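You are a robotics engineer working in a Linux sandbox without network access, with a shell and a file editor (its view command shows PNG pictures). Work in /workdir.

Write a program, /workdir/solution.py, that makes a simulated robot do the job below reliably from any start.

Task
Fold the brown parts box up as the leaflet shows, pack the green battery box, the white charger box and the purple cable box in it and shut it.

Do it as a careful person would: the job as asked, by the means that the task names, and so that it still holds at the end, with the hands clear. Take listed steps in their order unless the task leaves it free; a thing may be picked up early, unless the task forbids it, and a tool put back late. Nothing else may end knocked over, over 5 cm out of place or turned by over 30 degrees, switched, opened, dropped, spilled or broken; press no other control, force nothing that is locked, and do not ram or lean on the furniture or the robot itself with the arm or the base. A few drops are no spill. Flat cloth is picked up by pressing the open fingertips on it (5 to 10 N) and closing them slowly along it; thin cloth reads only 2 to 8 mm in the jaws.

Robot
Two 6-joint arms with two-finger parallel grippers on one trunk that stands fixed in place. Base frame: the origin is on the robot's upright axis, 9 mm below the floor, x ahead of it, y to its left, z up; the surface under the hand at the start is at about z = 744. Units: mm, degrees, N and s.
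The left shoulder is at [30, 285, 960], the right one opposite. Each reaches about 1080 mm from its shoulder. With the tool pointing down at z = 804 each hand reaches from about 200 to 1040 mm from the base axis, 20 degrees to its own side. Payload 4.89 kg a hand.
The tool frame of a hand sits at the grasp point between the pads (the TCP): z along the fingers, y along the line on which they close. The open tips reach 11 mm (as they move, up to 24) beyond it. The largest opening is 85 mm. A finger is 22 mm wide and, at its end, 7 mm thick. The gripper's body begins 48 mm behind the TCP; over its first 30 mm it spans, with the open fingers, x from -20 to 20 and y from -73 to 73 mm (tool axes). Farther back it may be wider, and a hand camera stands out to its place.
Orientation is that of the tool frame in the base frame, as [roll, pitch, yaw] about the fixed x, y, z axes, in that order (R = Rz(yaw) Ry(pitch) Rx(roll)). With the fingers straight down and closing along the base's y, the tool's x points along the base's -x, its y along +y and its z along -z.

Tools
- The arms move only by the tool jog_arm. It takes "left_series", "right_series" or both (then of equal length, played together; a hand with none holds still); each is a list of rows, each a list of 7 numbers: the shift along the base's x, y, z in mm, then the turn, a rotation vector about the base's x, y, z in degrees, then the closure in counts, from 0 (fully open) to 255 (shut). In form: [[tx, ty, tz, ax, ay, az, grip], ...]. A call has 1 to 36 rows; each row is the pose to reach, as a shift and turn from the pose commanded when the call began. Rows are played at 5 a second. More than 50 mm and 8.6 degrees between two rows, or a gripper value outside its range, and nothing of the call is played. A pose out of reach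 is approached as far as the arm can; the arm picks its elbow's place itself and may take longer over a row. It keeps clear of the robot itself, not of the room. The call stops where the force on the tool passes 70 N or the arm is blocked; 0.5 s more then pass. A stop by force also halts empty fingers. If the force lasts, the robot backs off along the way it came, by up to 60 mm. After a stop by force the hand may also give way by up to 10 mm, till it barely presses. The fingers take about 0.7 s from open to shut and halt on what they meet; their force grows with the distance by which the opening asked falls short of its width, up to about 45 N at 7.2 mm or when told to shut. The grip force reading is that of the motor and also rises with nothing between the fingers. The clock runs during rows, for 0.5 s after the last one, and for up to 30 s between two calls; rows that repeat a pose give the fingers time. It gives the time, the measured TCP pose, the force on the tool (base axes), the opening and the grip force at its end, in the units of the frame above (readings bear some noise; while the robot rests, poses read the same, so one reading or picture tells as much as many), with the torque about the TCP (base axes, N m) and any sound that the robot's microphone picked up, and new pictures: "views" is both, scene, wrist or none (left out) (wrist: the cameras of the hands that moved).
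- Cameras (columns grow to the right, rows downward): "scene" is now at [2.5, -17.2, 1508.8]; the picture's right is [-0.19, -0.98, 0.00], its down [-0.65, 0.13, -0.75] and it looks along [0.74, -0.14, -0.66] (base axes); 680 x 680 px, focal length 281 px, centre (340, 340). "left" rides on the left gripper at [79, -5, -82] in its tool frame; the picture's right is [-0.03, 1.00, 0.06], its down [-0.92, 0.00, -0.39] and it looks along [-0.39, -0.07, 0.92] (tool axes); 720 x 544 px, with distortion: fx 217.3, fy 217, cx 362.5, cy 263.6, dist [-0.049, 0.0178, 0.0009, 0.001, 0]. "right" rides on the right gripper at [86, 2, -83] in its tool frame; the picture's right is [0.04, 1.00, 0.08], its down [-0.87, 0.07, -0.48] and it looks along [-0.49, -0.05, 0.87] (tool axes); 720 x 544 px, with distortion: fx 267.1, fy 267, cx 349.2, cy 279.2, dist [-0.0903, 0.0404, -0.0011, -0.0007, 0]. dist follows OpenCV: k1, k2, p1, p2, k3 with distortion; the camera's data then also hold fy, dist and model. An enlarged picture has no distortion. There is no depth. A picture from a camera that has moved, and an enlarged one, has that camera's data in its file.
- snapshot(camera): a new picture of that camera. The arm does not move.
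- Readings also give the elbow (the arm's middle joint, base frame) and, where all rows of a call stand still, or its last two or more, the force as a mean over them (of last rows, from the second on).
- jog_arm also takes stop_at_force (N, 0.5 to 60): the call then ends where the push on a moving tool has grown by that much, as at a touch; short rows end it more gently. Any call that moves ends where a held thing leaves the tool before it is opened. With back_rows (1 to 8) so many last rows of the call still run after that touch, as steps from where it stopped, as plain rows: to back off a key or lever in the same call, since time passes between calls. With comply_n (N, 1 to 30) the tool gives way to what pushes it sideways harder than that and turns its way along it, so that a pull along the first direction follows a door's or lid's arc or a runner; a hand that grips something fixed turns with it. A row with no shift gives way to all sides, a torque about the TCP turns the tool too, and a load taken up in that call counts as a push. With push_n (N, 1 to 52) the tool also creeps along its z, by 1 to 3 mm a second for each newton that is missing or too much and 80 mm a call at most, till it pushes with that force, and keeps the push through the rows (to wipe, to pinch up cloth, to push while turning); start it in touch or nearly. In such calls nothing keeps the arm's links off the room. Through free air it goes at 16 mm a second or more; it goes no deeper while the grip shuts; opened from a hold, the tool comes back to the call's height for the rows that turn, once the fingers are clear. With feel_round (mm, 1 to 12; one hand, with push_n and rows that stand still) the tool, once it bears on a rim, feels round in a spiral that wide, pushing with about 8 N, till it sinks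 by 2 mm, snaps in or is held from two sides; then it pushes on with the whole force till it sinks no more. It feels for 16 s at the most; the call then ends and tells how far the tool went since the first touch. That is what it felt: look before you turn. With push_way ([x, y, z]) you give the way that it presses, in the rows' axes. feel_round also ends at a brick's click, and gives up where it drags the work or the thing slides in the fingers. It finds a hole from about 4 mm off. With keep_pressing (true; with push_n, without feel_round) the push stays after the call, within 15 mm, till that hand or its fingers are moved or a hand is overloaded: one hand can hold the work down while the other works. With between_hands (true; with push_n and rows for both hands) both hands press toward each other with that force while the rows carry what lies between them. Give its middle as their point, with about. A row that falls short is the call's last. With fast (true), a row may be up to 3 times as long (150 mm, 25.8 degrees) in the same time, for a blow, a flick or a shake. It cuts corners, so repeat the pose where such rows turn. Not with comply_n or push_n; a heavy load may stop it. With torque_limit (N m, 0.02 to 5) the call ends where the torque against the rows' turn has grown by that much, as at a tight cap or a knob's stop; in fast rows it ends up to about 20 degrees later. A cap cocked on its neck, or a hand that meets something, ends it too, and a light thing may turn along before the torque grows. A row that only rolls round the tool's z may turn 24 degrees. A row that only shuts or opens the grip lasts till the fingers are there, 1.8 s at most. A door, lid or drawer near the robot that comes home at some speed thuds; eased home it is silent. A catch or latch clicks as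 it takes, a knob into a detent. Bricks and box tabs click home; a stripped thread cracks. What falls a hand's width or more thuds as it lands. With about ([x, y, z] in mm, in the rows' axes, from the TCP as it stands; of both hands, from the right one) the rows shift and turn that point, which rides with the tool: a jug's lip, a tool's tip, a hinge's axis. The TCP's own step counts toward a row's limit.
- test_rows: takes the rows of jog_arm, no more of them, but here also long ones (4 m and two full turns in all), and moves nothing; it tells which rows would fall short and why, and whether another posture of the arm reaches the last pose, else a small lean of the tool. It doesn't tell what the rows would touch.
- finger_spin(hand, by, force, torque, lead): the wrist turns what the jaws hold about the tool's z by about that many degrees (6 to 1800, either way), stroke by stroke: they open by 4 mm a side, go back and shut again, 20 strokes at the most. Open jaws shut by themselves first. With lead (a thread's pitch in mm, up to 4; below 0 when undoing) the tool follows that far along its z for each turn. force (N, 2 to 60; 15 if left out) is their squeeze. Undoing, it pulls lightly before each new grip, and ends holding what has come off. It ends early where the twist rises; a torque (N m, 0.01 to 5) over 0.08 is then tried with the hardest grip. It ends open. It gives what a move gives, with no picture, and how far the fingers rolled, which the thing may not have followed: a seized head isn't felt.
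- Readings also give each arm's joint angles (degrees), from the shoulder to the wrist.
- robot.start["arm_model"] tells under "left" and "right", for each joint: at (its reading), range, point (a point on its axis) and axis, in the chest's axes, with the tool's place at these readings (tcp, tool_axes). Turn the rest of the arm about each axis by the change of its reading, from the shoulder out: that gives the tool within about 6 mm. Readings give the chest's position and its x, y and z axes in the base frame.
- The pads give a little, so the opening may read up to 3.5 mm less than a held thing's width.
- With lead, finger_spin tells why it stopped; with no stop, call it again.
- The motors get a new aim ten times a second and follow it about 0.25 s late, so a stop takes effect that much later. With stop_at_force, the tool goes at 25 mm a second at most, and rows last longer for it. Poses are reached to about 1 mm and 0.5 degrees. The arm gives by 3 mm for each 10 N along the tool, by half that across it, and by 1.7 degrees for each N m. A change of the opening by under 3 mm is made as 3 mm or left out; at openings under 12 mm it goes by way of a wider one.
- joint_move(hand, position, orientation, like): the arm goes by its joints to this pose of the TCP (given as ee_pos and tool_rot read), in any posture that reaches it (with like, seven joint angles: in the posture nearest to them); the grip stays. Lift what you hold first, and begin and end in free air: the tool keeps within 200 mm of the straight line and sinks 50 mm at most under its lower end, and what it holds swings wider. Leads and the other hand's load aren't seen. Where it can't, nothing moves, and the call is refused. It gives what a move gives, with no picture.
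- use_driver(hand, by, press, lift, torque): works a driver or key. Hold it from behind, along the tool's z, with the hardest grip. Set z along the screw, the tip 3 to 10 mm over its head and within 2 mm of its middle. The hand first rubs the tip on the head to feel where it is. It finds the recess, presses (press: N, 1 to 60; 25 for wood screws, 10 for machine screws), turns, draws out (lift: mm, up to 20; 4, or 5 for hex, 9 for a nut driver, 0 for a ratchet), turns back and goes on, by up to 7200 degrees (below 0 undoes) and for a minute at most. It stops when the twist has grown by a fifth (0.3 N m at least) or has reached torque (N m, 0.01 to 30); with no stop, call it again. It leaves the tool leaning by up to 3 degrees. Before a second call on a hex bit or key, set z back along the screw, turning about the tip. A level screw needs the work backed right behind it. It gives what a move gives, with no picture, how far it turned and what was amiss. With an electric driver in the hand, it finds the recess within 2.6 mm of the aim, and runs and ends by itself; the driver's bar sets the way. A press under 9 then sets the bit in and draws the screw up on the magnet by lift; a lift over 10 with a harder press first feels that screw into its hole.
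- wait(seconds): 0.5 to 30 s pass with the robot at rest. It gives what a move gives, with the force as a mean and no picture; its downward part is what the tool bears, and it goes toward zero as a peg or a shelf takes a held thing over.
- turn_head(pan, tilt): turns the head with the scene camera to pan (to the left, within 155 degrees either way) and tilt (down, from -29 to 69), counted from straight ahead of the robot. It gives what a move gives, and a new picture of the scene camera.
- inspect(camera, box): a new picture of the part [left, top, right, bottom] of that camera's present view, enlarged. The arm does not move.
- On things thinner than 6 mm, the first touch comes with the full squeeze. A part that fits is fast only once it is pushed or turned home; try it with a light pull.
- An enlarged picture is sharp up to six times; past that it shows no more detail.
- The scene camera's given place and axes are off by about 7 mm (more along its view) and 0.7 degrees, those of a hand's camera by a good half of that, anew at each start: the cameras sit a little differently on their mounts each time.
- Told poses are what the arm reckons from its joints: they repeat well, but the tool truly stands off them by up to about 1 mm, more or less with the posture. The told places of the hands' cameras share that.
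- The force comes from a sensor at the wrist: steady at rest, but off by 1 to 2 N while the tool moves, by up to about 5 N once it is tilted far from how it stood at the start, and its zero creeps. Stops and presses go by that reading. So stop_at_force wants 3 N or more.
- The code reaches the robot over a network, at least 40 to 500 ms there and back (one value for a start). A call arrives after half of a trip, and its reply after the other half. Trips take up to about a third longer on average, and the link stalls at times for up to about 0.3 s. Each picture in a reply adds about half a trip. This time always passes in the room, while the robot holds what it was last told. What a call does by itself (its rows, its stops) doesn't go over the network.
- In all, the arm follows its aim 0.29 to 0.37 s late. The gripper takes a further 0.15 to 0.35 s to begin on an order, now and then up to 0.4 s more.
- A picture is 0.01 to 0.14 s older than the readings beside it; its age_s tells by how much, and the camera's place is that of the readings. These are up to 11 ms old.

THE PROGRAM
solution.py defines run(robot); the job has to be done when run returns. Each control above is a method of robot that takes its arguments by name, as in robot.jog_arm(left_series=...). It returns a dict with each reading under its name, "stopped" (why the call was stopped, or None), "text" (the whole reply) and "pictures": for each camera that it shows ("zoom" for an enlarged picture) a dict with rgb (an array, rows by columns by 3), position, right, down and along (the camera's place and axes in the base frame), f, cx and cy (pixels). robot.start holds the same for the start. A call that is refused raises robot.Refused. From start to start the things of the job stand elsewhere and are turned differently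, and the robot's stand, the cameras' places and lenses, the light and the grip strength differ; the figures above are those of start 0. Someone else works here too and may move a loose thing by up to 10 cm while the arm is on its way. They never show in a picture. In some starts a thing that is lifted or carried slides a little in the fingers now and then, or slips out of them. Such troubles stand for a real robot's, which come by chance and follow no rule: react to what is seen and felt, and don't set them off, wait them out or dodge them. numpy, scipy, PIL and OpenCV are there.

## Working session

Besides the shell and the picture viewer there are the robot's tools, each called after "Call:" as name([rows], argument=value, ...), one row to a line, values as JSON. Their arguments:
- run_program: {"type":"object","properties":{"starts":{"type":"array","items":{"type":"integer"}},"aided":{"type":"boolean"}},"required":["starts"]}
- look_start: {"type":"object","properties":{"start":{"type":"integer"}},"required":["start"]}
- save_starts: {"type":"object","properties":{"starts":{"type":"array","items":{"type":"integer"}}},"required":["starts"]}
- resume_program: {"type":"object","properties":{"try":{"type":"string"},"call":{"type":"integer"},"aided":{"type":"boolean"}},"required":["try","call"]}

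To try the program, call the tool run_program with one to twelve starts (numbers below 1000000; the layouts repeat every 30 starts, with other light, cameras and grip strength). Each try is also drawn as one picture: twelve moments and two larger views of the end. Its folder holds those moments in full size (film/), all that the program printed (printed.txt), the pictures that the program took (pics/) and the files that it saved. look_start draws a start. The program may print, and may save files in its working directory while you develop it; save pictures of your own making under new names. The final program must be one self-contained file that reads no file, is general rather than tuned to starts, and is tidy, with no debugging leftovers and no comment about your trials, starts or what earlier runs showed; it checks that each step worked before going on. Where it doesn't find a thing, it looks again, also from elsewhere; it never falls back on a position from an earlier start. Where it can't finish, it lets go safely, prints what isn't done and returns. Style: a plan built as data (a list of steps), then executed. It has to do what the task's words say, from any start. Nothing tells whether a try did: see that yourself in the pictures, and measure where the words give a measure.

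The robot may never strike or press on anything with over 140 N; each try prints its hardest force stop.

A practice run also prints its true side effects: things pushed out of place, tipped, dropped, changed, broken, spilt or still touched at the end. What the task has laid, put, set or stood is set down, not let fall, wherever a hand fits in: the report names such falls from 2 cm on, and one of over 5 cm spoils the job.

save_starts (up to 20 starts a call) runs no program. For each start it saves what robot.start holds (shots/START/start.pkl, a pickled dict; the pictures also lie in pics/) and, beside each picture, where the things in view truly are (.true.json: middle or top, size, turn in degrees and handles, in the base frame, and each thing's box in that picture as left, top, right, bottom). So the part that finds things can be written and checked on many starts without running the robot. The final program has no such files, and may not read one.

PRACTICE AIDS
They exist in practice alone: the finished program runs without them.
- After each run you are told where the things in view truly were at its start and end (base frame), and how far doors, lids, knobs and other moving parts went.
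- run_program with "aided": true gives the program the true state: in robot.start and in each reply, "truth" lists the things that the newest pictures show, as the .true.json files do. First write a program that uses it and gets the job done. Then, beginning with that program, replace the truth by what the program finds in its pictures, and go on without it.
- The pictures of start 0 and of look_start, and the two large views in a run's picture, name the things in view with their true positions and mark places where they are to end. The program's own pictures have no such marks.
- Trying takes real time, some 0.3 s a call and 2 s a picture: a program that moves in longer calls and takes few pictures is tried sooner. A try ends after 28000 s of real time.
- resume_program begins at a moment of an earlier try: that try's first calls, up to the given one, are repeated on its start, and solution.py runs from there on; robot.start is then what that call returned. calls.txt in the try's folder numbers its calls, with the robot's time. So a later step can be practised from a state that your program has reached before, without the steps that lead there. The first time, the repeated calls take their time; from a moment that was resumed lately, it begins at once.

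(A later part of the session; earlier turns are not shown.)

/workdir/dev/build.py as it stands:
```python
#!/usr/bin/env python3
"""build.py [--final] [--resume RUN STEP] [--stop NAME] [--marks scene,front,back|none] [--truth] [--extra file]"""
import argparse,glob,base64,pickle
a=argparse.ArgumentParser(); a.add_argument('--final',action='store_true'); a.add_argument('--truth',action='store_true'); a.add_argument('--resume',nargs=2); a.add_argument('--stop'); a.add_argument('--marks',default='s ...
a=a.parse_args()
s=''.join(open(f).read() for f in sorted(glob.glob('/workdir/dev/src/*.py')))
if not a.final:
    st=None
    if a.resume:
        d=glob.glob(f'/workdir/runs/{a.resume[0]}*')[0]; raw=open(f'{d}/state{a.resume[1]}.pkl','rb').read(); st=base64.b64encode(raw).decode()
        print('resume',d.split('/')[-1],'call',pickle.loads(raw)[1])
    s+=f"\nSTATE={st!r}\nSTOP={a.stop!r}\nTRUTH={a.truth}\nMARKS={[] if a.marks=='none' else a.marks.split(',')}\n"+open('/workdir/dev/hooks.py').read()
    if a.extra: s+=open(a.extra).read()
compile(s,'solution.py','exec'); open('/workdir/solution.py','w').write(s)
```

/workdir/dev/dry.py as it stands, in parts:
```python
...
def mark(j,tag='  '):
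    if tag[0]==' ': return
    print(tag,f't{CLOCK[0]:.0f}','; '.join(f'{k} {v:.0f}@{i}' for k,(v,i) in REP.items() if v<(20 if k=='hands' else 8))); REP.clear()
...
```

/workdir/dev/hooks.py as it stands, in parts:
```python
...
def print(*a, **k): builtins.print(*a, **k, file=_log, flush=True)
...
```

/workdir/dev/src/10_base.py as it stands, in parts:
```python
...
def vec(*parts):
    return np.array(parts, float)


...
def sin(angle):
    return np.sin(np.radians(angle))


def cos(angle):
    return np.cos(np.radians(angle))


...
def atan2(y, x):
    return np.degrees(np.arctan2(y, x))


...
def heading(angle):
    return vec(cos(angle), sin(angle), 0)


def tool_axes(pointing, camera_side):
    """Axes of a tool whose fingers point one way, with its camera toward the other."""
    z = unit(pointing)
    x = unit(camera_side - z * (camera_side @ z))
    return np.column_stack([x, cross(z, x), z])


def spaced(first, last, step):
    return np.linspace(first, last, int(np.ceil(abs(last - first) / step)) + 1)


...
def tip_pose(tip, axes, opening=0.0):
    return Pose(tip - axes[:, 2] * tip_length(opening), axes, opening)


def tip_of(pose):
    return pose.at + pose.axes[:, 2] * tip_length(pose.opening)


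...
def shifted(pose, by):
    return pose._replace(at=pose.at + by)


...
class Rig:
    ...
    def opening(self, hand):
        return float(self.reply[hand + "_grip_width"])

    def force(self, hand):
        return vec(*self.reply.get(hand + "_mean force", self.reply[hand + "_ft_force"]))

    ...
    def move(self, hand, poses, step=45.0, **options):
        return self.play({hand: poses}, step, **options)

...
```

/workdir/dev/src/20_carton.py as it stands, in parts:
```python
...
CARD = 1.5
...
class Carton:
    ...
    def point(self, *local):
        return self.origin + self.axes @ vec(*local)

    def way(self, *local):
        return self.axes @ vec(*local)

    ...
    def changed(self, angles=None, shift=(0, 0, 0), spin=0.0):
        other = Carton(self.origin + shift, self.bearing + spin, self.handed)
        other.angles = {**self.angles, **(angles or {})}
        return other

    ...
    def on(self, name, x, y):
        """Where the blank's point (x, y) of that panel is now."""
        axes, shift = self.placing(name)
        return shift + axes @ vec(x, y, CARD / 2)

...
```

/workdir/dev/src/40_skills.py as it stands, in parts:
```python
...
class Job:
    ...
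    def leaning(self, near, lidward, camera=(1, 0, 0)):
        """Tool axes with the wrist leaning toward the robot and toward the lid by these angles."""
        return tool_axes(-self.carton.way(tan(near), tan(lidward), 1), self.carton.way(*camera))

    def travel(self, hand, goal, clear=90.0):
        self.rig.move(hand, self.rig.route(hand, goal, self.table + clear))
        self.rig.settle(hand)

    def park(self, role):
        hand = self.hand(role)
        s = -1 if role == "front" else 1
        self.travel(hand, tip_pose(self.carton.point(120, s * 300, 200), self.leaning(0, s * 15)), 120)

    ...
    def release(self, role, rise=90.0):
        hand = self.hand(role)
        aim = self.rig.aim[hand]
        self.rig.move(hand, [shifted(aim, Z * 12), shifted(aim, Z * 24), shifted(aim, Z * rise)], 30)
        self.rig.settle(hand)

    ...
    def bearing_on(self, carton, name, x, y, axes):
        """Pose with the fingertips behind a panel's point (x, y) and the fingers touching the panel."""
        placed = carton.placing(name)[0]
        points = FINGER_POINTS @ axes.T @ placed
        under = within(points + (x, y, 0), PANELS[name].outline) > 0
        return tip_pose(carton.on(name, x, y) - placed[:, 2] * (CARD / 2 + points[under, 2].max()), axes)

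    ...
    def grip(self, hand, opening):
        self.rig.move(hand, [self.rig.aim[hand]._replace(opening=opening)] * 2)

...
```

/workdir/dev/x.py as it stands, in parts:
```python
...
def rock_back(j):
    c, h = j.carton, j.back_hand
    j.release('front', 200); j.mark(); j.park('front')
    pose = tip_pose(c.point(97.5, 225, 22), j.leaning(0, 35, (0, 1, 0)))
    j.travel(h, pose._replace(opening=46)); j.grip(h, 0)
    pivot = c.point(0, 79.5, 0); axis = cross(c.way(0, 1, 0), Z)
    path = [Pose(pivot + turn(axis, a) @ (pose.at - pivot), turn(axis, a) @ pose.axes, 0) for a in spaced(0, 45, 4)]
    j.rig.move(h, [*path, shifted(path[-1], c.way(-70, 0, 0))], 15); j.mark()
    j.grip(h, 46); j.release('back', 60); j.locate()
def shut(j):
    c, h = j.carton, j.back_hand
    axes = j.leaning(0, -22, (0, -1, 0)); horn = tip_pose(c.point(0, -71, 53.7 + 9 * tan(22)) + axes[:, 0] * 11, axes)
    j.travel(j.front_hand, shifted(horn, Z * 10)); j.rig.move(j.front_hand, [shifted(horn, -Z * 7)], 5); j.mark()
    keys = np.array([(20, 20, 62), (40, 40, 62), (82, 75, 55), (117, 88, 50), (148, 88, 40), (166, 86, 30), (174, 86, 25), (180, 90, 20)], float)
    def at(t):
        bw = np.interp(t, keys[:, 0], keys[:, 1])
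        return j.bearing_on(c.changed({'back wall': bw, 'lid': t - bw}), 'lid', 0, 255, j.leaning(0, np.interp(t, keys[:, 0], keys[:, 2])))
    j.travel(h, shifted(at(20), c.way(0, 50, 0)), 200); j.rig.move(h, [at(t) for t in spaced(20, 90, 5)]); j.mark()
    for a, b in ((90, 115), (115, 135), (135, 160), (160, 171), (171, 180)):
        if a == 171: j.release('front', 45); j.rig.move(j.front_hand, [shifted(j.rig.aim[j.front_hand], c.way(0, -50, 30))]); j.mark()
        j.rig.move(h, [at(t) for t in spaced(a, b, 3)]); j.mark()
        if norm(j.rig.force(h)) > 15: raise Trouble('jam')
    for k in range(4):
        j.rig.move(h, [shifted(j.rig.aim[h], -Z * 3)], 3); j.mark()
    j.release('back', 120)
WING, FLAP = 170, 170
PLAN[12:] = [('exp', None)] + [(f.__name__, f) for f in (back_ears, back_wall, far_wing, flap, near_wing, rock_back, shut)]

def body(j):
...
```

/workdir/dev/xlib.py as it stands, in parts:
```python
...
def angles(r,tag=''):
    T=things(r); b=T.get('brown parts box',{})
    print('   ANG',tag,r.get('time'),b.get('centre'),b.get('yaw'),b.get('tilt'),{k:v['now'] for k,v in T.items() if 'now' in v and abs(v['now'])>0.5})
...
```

View /workdir/dev/v.png

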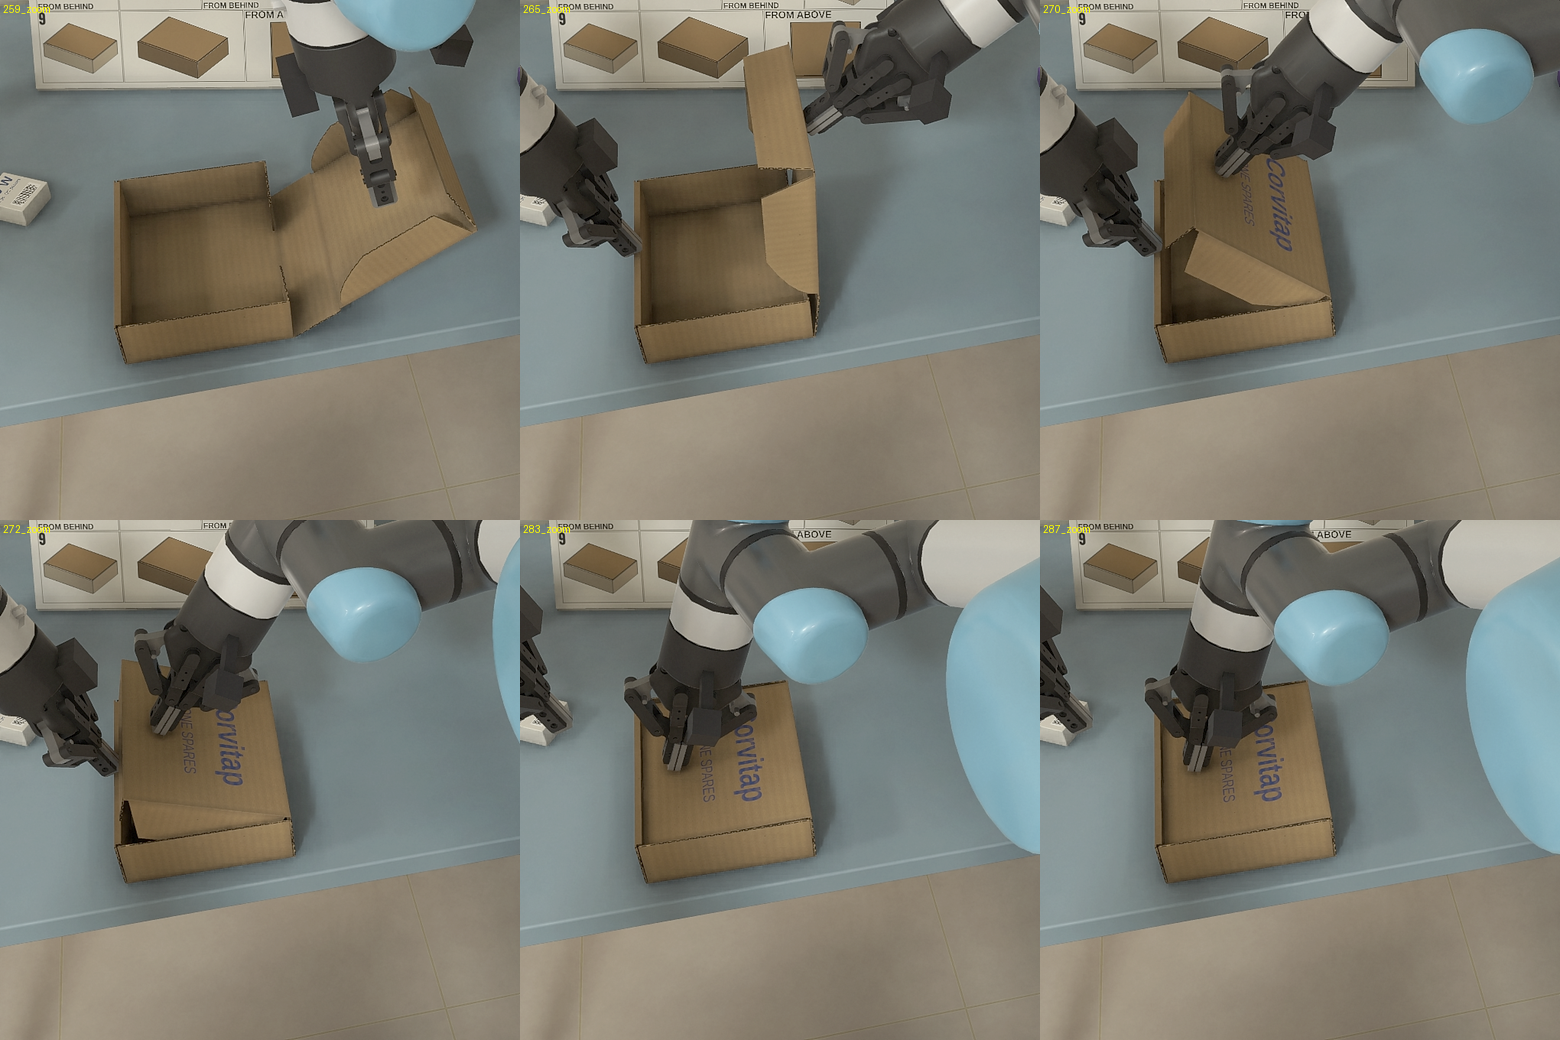

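```bash
cd /workdir
python3 - <<'E'
import pickle,numpy as np,json,glob,re
np.set_printoptions(precision=0,suppress=True,linewidth=200)
D=pickle.load(open('runs/021_start0/body.pkl','rb'))
bad=[d for d in D if re.search(r"row 3: the arm would meet|row 3.*body",d[3])]; ok=[d for d in D if 'short' not in d[3] and 'body' not in d[3]]
print(len(D),len(bad),len(ok)); print(ok[0][3][:200]); print(bad[0][3][:300])
def feat(d):
    e,f,r,c=d[1]; return np.array([f,r,c])
import cv2
im=np.full((900,1000,3),255,np.uint8)
for L,col in((ok,(0,160,0)),(bad,(0,0,255))):
    for d in L:
        e,f,r,c=d[1]; P=lambda p:(int(650+p[1]*-1*.9-400),int(880-p[0]*2))
        cv2.circle(im,P(r),4,col,-1); cv2.putText(im,str(int(r[2]/10)),P(r),0,.35,col)
for y in range(-800,301,100): cv2.putText(im,str(y),(int(250-y*.9),895),0,.4,(0,0,0))
for x in range(0,401,50): cv2.putText(im,str(x),(0,880-2*x),0,.4,(0,0,0))
cv2.imwrite('dev/v.png',im[150:900])
for s in range(30):
    T={}
    for f in glob.glob(f'shots/{s}/pics/*.true.json'):
        j=json.load(open(f)); j=j if isinstance(j,list) else j.get('things',j)
        for t in j: T[t['name']]=t
    g=lambda k:next((','.join(str(int(v)) for v in t['centre'][:2]) for n,t in T.items() if n.startswith(k)),'-')
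    b=T.get('brown parts box'); oth=[(n,[int(v) for v in t['centre'][:2]]) for n,t in T.items() if not re.match('brown|green|white ch|purple',n) and 'centre' in t]
    print(s,'box',b and [int(v) for v in b['centre'][:2]],b and int((b['yaw']+270)%360-180),'g',g('green'),'w',g('white ch'),'p',g('purple'),oth or '')
E
```

```text
260 25 235
every row is in reach
right hand would fall short: row 3 (row 3: the arm would meet the robot's body; short by 3.0 mm and 1.0 degrees; no clear posture reaches the last pose from here; it does with the tool turned by [-10.0, 4.0, -11.0] degrees about the base axes)
0 box [780, -43] -78 g 773,-473 w 879,243 p 957,-370 
1 box [811, -73] 105 g 726,351 w 967,-461 p 1070,-421 [('alcohol spray bottle', [802, -573])]
2 box [820, 93] -117 g 1077,-462 w 832,-312 p 915,361 
3 box [826, -64] -83 g 844,216 w 843,-464 p 737,-468 
4 box [787, -104] -55 g 820,207 w 710,-389 p 746,-630 
5 box [796, 9] -75 g 746,343 w 1094,-364 p 882,-463 
6 box [815, -236] -125 g 825,76 w 618,-738 p 718,-729 
7 box [778, -71] -99 g 813,-422 w 975,-323 p 914,243 
8 box [804, -107] -112 g 800,237 w 841,-463 p 891,-636 
9 box [846, -173] -109 g 885,150 w 971,-508 p 642,-520 
10 box [764, -187] -112 g 570,-600 w 985,-471 p 812,205 
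11 box [802, -36] -110 g 863,-420 w 1088,-295 p 830,254 [('alcohol spray bottle', [782, 468])]
12 box [712, -356] -150 g 681,-771 w 882,124 p 784,-751 
13 box [821, -135] 111 g 809,-559 w 852,-408 p 827,275 
14 box [780, 15] -65 g 794,-425 w 938,-345 p 708,353 [('alcohol spray bottle', [911, 506])]
15 box [828, -104] -130 g 800,-434 w 724,-555 p 885,198 
16 box [841, -156] 117 g 726,-439 w 921,-406 p 805,208 [('alcohol spray bottle', [718, -637])]
17 box [818, 33] -101 g 787,293 w 697,-475 p 755,-435 
18 box [767, -168] -103 g 673,109 w 888,-478 p 828,-593 
19 box [754, 63] -95 g 752,441 w 1003,-277 p 711,-358 
20 box [828, -22] -88 g 874,253 w 895,-402 p 663,-482 
21 box [796, -224] 85 g 790,266 w 941,-529 p 796,-537 [('alcohol spray bottle', [690, -696])]
22 box [739, 2] -90 g 701,-423 w 837,376 p 838,-507 
23 box [756, 81] -74 g 854,302 w 994,-261 p 880,-343 
24 box [780, 13] -78 g 775,268 w 875,-355 p 869,-448 
25 box [807, -208] -107 g 936,-534 w 674,-428 p 915,149 
26 box [580, 494] -33 g 984,190 w 711,199 p 505,732 
27 box [811, -118] -76 g 757,-487 w 916,-553 p 948,127 
28 box [758, 49] -91 g 787,334 w 681,-449 p 773,-392 [('alcohol spray bottle', [954, 507])]
29 box [795, 21] -94 g 695,-421 w 815,-336 p 886,243 
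```

View /workdir/dev/v.png

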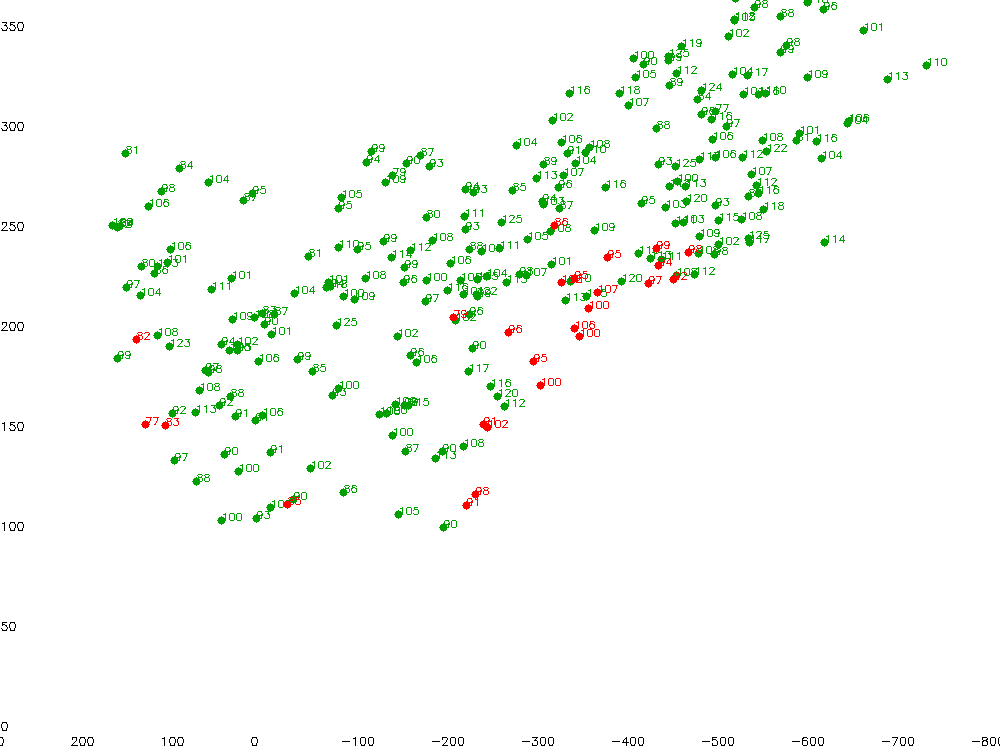

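```bash
cd /workdir && python3 - <<'E'
import pickle,numpy as np,re
np.set_printoptions(precision=0,suppress=True,linewidth=200)
D=pickle.load(open('runs/021_start0/body.pkl','rb'))
bad=[d for d in D if 'body' in d[3]]; ok=[d for d in D if 'body' not in d[3]]
print('ok max elbow',sorted(d[2][2] for d in ok)[-8:])
for d in sorted(bad,key=lambda d:d[2][2])[:14]: print(d[2][:5],d[1][1],d[1][2],re.search(r'short by ([\d.]+)',d[3])[1])
print('ok low')
for d in ok:
    if d[1][2][2]<880 and d[1][1:,0].min()<245: print(d[2][:5],d[1][1],d[1][2])
E
cat dev/top.py | head -30
```

```text
ok max elbow [np.float64(156.2015461407115), np.float64(156.2280835742083), np.float64(156.34728069987833), np.float64(156.5214035904725), np.float64(158.0458309684318), np.float64(158.85976843625855), np.float64(158.90928893599005), np.float64(159.4061692927939)]
[ 62.  60.  93. 190. 142.] [314.  64. 827.] [195. 126. 827.] 18.0
[ 66.  65.  94. 208. 150.] [275.  61. 774.] [153. 116. 774.] 87.0
[ 65.  56. 101. 217. 140.] [274.  37. 837.] [152.  94. 837.] 33.0
[ 62.  48. 126. 232. 141.] [ 231. -105.  856.] [113. -41. 856.] 10.0
[ 19.  65. 143. 267.  77.] [ 251. -352.  791.] [ 206. -226.  791.] 20.0
[-17.  55. 154. 256.  64.] [ 213. -467.  861.] [ 252. -339.  861.] 3.0
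[-44. -30. 159. 108.  64.] [ 126. -483. 1080.] [ 219. -387. 1080.] 18.0
[-65.  13. 161. 174.  43.] [ 117. -543.  984.] [ 239. -487.  984.] 16.0
[-24.  -7. 161. 176.  67.] [ 169. -468. 1030.] [ 224. -346. 1030.] 6.0
[ 28.  42. 161. 236.  93.] [ 175. -359.  915.] [ 112. -240.  915.] 47.0
[ -1.  20. 161. 191.  56.] [ 198. -421.  967.] [ 199. -287.  967.] 14.0
[ 12.  -4. 161. 192.  88.] [ 179. -394. 1021.] [ 151. -263. 1021.] 14.0
[ 14.  41. 162. 262.  92.] [ 184. -390.  918.] [ 153. -260.  918.] 28.0
[-57.   6. 162. 185.  34.] [ 129. -525.  999.] [ 241. -451.  999.] 16.0
ok low
[ 58.  54.  97. 210. 136.] [342.  35. 865.] [228. 106. 865.]
[ 52.  52. 117. 221. 108.] [314. -96. 838.] [208. -14. 838.]
[ 50.  47. 128. 230. 131.] [ 282. -156.  857.] [179. -70. 857.]
[-18.  49. 154. 244.  55.] [ 219. -471.  876.] [ 261. -344.  876.]
[-51.  65. 138. 255.  33.] [ 205. -601.  776.] [ 309. -517.  776.]
[ 44.  55. 121. 237. 126.] [ 329. -162.  811.] [237. -65. 811.]
[ 59.  62.  91. 210. 145.] [346.  50. 807.] [232. 120. 807.]
[-65.  55. 137. 229.  25.] [ 173. -663.  819.] [ 295. -607.  819.]
[-47.  52. 143. 241.  43.] [ 217. -588.  843.] [ 315. -497.  843.]
[ 55.  45. 136. 229. 133.] [ 228. -181.  869.] [ 119. -104.  869.]
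[ 41.  45. 147. 237. 104.] [ 227. -274.  877.] [ 139. -173.  877.]
[ 51.  45. 121. 232. 129.] [ 312. -112.  879.] [208. -27. 879.]
[-66.  51. 147. 229.  27.] [ 145. -609.  857.] [ 267. -554.  857.]
import pickle,json,numpy as np,cv2
tiles=[]
for s in range(30):
    st=pickle.load(open(f'shots/{s}/start.pkl','rb')); c=st['pictures']['scene']
    b=json.load(open(f'shots/{s}/pics/000_scene.true.json'))['things'][0]; z=b['foot_top_z'][0]
    k=6.0
    xs=np.arange(1400,200,-k); ys=np.arange(950,-950,-k)
    P=np.stack([*np.meshgrid(xs,ys,indexing='ij'),np.full((len(xs),len(ys)),z)],-1)-c['position']
    d=P@c['along']; u=P@c['right']/d*c['f']+c['cx']; v=P@c['down']/d*c['f']+c['cy']
    im=cv2.remap(c['rgb'],u.astype('f4'),v.astype('f4'),cv2.INTER_LINEAR); im=(255*(im/255)**0.7).astype('u1')
    for sy in (420,-420): cv2.circle(im,(int((950-sy)/k),int((1400-60)/k)),int(921/k),(255,255,0),1)
    cv2.putText(im,str(s),(3,15),0,0.5,(255,0,0),2); tiles.append(im)
W=np.vstack([np.hstack(tiles[i:i+5]) for i in range(0,30,5)])
cv2.imwrite('dev/v.png',W[...,::-1])
```

```bash
cd /workdir && python3 dev/top.py
```

```text
(no output)
```

View /workdir/dev/v.png

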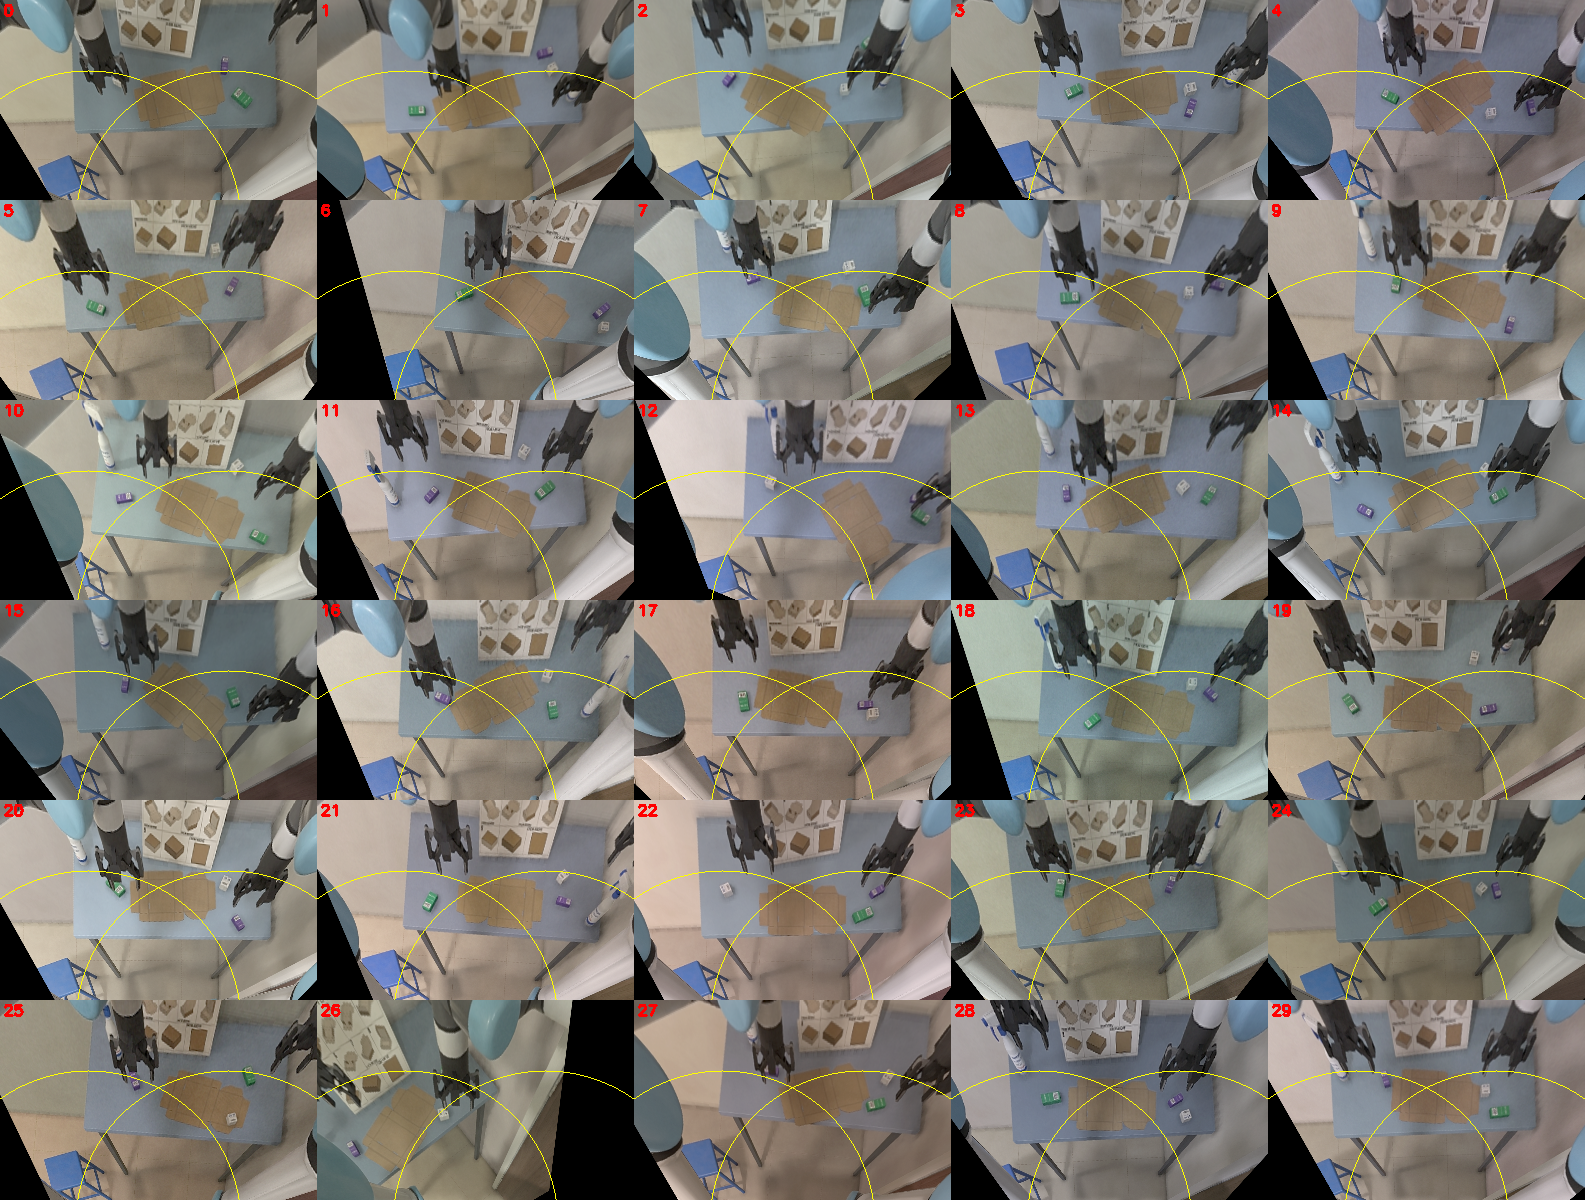

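```bash
cd /workdir
python3 - <<'E'
p='/workdir/dev/x.py'; s=open(p).read()
a=s.index("def shut"); b=s.index("WING, FLAP =")
s=s[:a]+'''def pack(j):
    c = j.carton; j.park('back')
    for name, slot, h in (('green battery box', (-18, 39), 'right'), ('purple cable box', (-35, -27), 'right'), ('white charger box', (56, -20), 'left')):
        t = j.T0[name]; size = t['size']; k = int(size[1] > size[0]); w = size[1 - k]; long = heading(t['yaw'] + 90 * k); long *= -np.sign(long[0])
        p = tip_pose(vec(*t['centre'][:2], j.table + 6), tool_axes(-Z, long), w)
        j.travel(h, p._replace(opening=w + 24)); f0 = j.rig.force(h); j.grip(h, w - 3 if h == 'left' else 0); g = j.rig.opening(h), j.rig.reply[h + '_finger_force']
        o = j.rig.aim[h].opening; q = tip_pose(c.point(*slot, 6 + CARD + 10), j.leaning(0, 0), w)._replace(opening=o)
        j.travel(h, q, 190); j.rig.rest(); print(name, size, g, j.rig.force(h) - f0)
        j.rig.move(h, [shifted(q, -Z * 10.5)], 4); j.mark(); j.grip(h, w + 9); j.mark(); j.release('front' if h == 'left' else 'back')
        if name[0] != 'g': j.park('front' if h == 'left' else 'back')
    j.locate()
def shut(j):
    c, h, f = j.carton, j.back_hand, j.front_hand
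    stop = j.bearing_on(c, 'front wall', 0, -118, j.leaning(0, -28, (0, -1, 0))); stop = tip_pose(tip_of(stop), stop.axes, 70)
    j.travel(f, shifted(stop, c.way(0, -15, 0))); j.rig.move(f, [stop], 5); j.mark()
    keys = np.array([(20, 20, 62, 255), (40, 40, 62, 255), (82, 75, 55, 240), (117, 89, 50, 205), (146, 89, 45, 205)], float)
    def at(t):
        bw, lean, y = (np.interp(t, keys[:, 0], keys[:, i]) for i in (1, 2, 3))
        return j.bearing_on(c.changed({'back wall': bw, 'lid': t - bw}), 'lid', 0, y, j.leaning(0, lean))
    j.travel(h, shifted(at(20), c.way(0, 50, 0)), 200); j.rig.move(h, [at(t) for t in spaced(20, 146, 5)]); j.mark()
    c.angles.update({'back wall': 89, 'lid': 57})
    w, rho = 48, 24
    def corner(t, fl):
        bent = c.changed({'lid': t - 89, 'flap': fl}); a = np.sqrt(w * w - (rho * sin(fl)) ** 2) - rho * cos(fl)
        p1 = bent.on('flap', 0, 283.7 + rho); p2 = bent.on('lid', 0, 283.7 - a); d = (p2 - p1) @ c.axes
        axes = j.leaning(0, -atan2(d[2], d[1]))
        return tip_pose((p1 + p2) / 2 - axes[:, 2] * CARD / 2, axes, w)
    j.rig.move(f, [shifted(stop, c.way(0, -70, 20))]); j.mark()
    j.travel(f, corner(138, 45), 190); j.rig.move(f, [corner(t, 45) for t in spaced(138, 148, 3)]); j.mark()
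    rest = j.bearing_on(c, 'back wall', 0, 120, j.leaning(0, 45))
    j.rig.move(h, [shifted(at(146), c.way(0, 15, 10)), shifted(rest, c.way(0, 15, 35)), shifted(rest, c.way(0, 10, 0)), rest], 15); j.mark()
    j.rig.move(f, [corner(np.interp(a, (45, 105), (148, 155)), a) for a in spaced(45, 105, 6)]); j.mark()
    for a, b in ((155, 162), (162, 167.5)):
        j.rig.move(f, [corner(t, 105) for t in spaced(a, b, 2)]); j.mark()
    j.rig.move(f, [corner(np.interp(a, (-20, 105), (171, 167.5)), a) for a in spaced(105, -20, 12)]); j.mark()
    j.rig.move(f, [corner(t, -20) for t in spaced(171, 180.5, 1.5)]); j.mark()
    j.release('front', 120); j.mark(); j.rig.move(h, [shifted(rest, c.way(0, 40, 40))]); j.mark(); j.rig.rest(20)
'''+s[b:]
s=s.replace("WING, FLAP = 170, 170","WING, FLAP = 172, 100").replace("rock_back, shut)","rock_back, pack, shut)").replace("spaced(0, 45, 4)","spaced(0, 38, 4)")
open(p,'w').write(s)
E
python3 dev/build.py --truth --resume 021 15 --extra dev/x.py && python3 dev/dry.py 2>&1 | tail -2
```

```text
resume 021_start0 call 186
[19 pack] t99 B slack -15@-5,73,0,73,90,-1
[20 shut] t141 push/wall top 5@90; push/inner wall 6@90; push/lid 3@89; push/flap 0@0; hands -7@0,-34,145; B travel/flap 3@0,300,45
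```

Call:
resume_program(try="021_start0", call=186, aided=true)

```text
start 0: the program ran to its end; ended at 464 s after 38 calls; force stops 0; side effects: ob cable broken; ob cable is still touched; picture: runs/023_start0/film.png
truly, at the start (base frame, mm): brown parts box middle [780.0, -43.0, 745.0], turned -168.0 degrees; green battery box middle [773.0, -473.0, 753.0], turned 139.0 degrees; brown parts box inside top [780.0, -44.0, 746.0], turned -168.0 degrees; white charger box middle [879.0, 243.0, 756.0], turned -28.0 degrees; purple cable box middle [957.0, -370.0, 754.0], turned 86.0 degrees; brown parts box right front ear middle [634.0, 35.0, 745.0], turned to -0.0 degrees (shut 90.0, open 0.0); brown parts box inner wall middle [746.0, 116.0, 745.0], turned to -0.0 degrees (shut 90.0, open 0.0); brown parts box wall top middle [752.0, 89.0, 745.0], turned to -0.0 degrees (shut 90.0, open 0.0); brown parts box right lid wing middle [708.0, -274.0, 745.0], turned to 0.0 degrees (shut 90.0, open 0.0); brown parts box front wall middle [758.0, 61.0, 745.0], turned to -0.0 degrees (shut 90.0, open 0.0); brown parts box right side middle [655.0, -69.0, 745.0], turned to 0.0 degrees (shut 90.0, open 0.0); brown parts box lid flap middle [843.0, -342.0, 745.0], turned to 0.0 degrees (shut 90.0, open 0.0); brown parts box right back ear middle [677.0, -172.0, 745.0], turned to 0.0 degrees (shut 90.0, open 0.0); brown parts box lid middle [823.0, -246.0, 745.0], turned to 0.0 degrees (shut 90.0, open 0.0)
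truly, at the end (base frame, mm): brown parts box middle [745.0, 29.0, 745.0], turned -174.0 degrees; green battery box middle [766.0, -7.0, 755.0], turned 96.0 degrees; brown parts box inside top [745.0, 28.0, 746.0], turned -174.0 degrees; white charger box middle [879.0, 243.0, 756.0], turned -28.0 degrees; purple cable box middle [956.0, -371.0, 916.0], turned 85.0 degrees; brown parts box lid flap middle [774.0, -252.0, 827.0], turned to 51.4 degrees (shut 90.0, open 0.0); brown parts box left lid wing middle [863.0, -159.0, 805.0], turned to 88.4 degrees (shut 90.0, open 0.0); brown parts box lid middle [766.0, -171.0, 785.0], turned to -3.1 degrees (shut 90.0, open 0.0); brown parts box wall top middle [737.0, 106.0, 797.0], turned to 88.4 degrees (shut 90.0, open 0.0); brown parts box right lid wing middle [668.0, -179.0, 805.0], turned to 89.2 degrees (shut 90.0, open 0.0); brown parts box front wall middle [736.0, 109.0, 771.0], turned to 89.5 degrees (shut 90.0, open 0.0); brown parts box inner wall middle [737.0, 103.0, 772.0], turned to 90.8 degrees (shut 90.0, open 0.0); brown parts box left back ear middle [826.0, -39.0, 771.0], turned to 91.5 degrees (shut 90.0, open 0.0); brown parts box right side middle [644.0, 19.0, 771.0], turned to 89.1 degrees (shut 90.0, open 0.0); brown parts box back wall middle [756.0, -74.0, 754.0], turned to 19.8 degrees (shut 90.0, open 0.0); leaflet middle [1146.0, 12.0, 877.0], turned -101.0 degrees
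truly, parts that move: brown parts box right front ear turns from 90 (shut) to 0 (open) degrees: -0 at the start, -0 to 89.6 on the way, 89.6 at the end; brown parts box inner wall turns from 90 (shut) to 0 (open) degrees: -0 at the start, -0 to 90.8 on the way, 90.8 at the end; brown parts box wall top turns from 90 (shut) to 0 (open) degrees: -0 at the start, -0 to 88.4 on the way, 88.4 at the end; brown parts box right lid wing turns from 90 (shut) to 0 (open) degrees: 0 at the start, 0 to 161.9 on the way, 89.2 at the end; brown parts box front wall turns from 90 (shut) to 0 (open) degrees: -0 at the start, -0 to 89.5 on the way, 89.5 at the end; brown parts box right side turns from 90 (shut) to 0 (open) degrees: 0 at the start, 0 to 89.1 on the way, 89.1 at the end; brown parts box lid flap turns from 90 (shut) to 0 (open) degrees: 0 at the start, 0 to 99 on the way, 51.4 at the end; brown parts box right back ear turns from 90 (shut) to 0 (open) degrees: 0 at the start, 0 to 92.7 on the way, 91.9 at the end
```

```bash
cd /workdir && dev/log
```

```text
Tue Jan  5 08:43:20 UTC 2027
runs/023_start0
  mark 190 t382 off 7,8,36,4,27 Ff -4,-1,26 Fb 1,2,0 w0.0 bw=27 iw=91 fbe=92 fwg=94 fs=89 flap=99 nbe=92 ns=89 wt=88
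[16 flap] 192 t385 off 7,8,36,4,27 Ff -5,-2,26 Fb 0,0,0 w0.0 flap=52
  mark 197 t400 off 7,8,36,4,27 Ff -5,-1,26 Fb 2,-1,3 w0.0 nwg=162
[17 near_wing] 199 t404 off 7,8,36,4,27 Ff -5,-1,26 Fb 0,0,0 w0.0 nwg=91
  mark 201 t407 off 8,7,36,4,26 Ff -2,1,0 Fb 0,0,0 w0.0 
  mark 206 t425 off -74,5,1,-1,1 Ff -1,0,0 Fb 0,-1,0 w0.0 bw=39 lid=-1 nwg=89
[18 rock_back] 210 t429 off 0,0,0,0,0 Ff -1,0,0 Fb 0,0,0 w0.0 bw=32
green battery box [54.0, 113.0, 18.0] (53.9, 44.5) [ 0.8  0.  -0.5]
  mark 217 t450 off 0,0,0,0,0 Ff -1,0,0 Fb 1,0,2 w0.0 fw=90
  mark 219 t452 off 0,0,0,0,0 Ff -1,0,0 Fb 0,0,0 w0.0 
   NOTE 222 heard crack
   NOTE 223 right hand out of reach, approached as far as the arm can row 5 (row 5: joint 3 at its end (1 is at the shoulder); short by 22.0 mm and 0.0 degrees)
Trouble('a move of the right hand fell short: out of reach')
FAIL 224 t463 off -9,19,0,5,0 Ff -1,0,0 Fb 0,0,0 w0.0 bw=20 fwg=88 lid=-3
```

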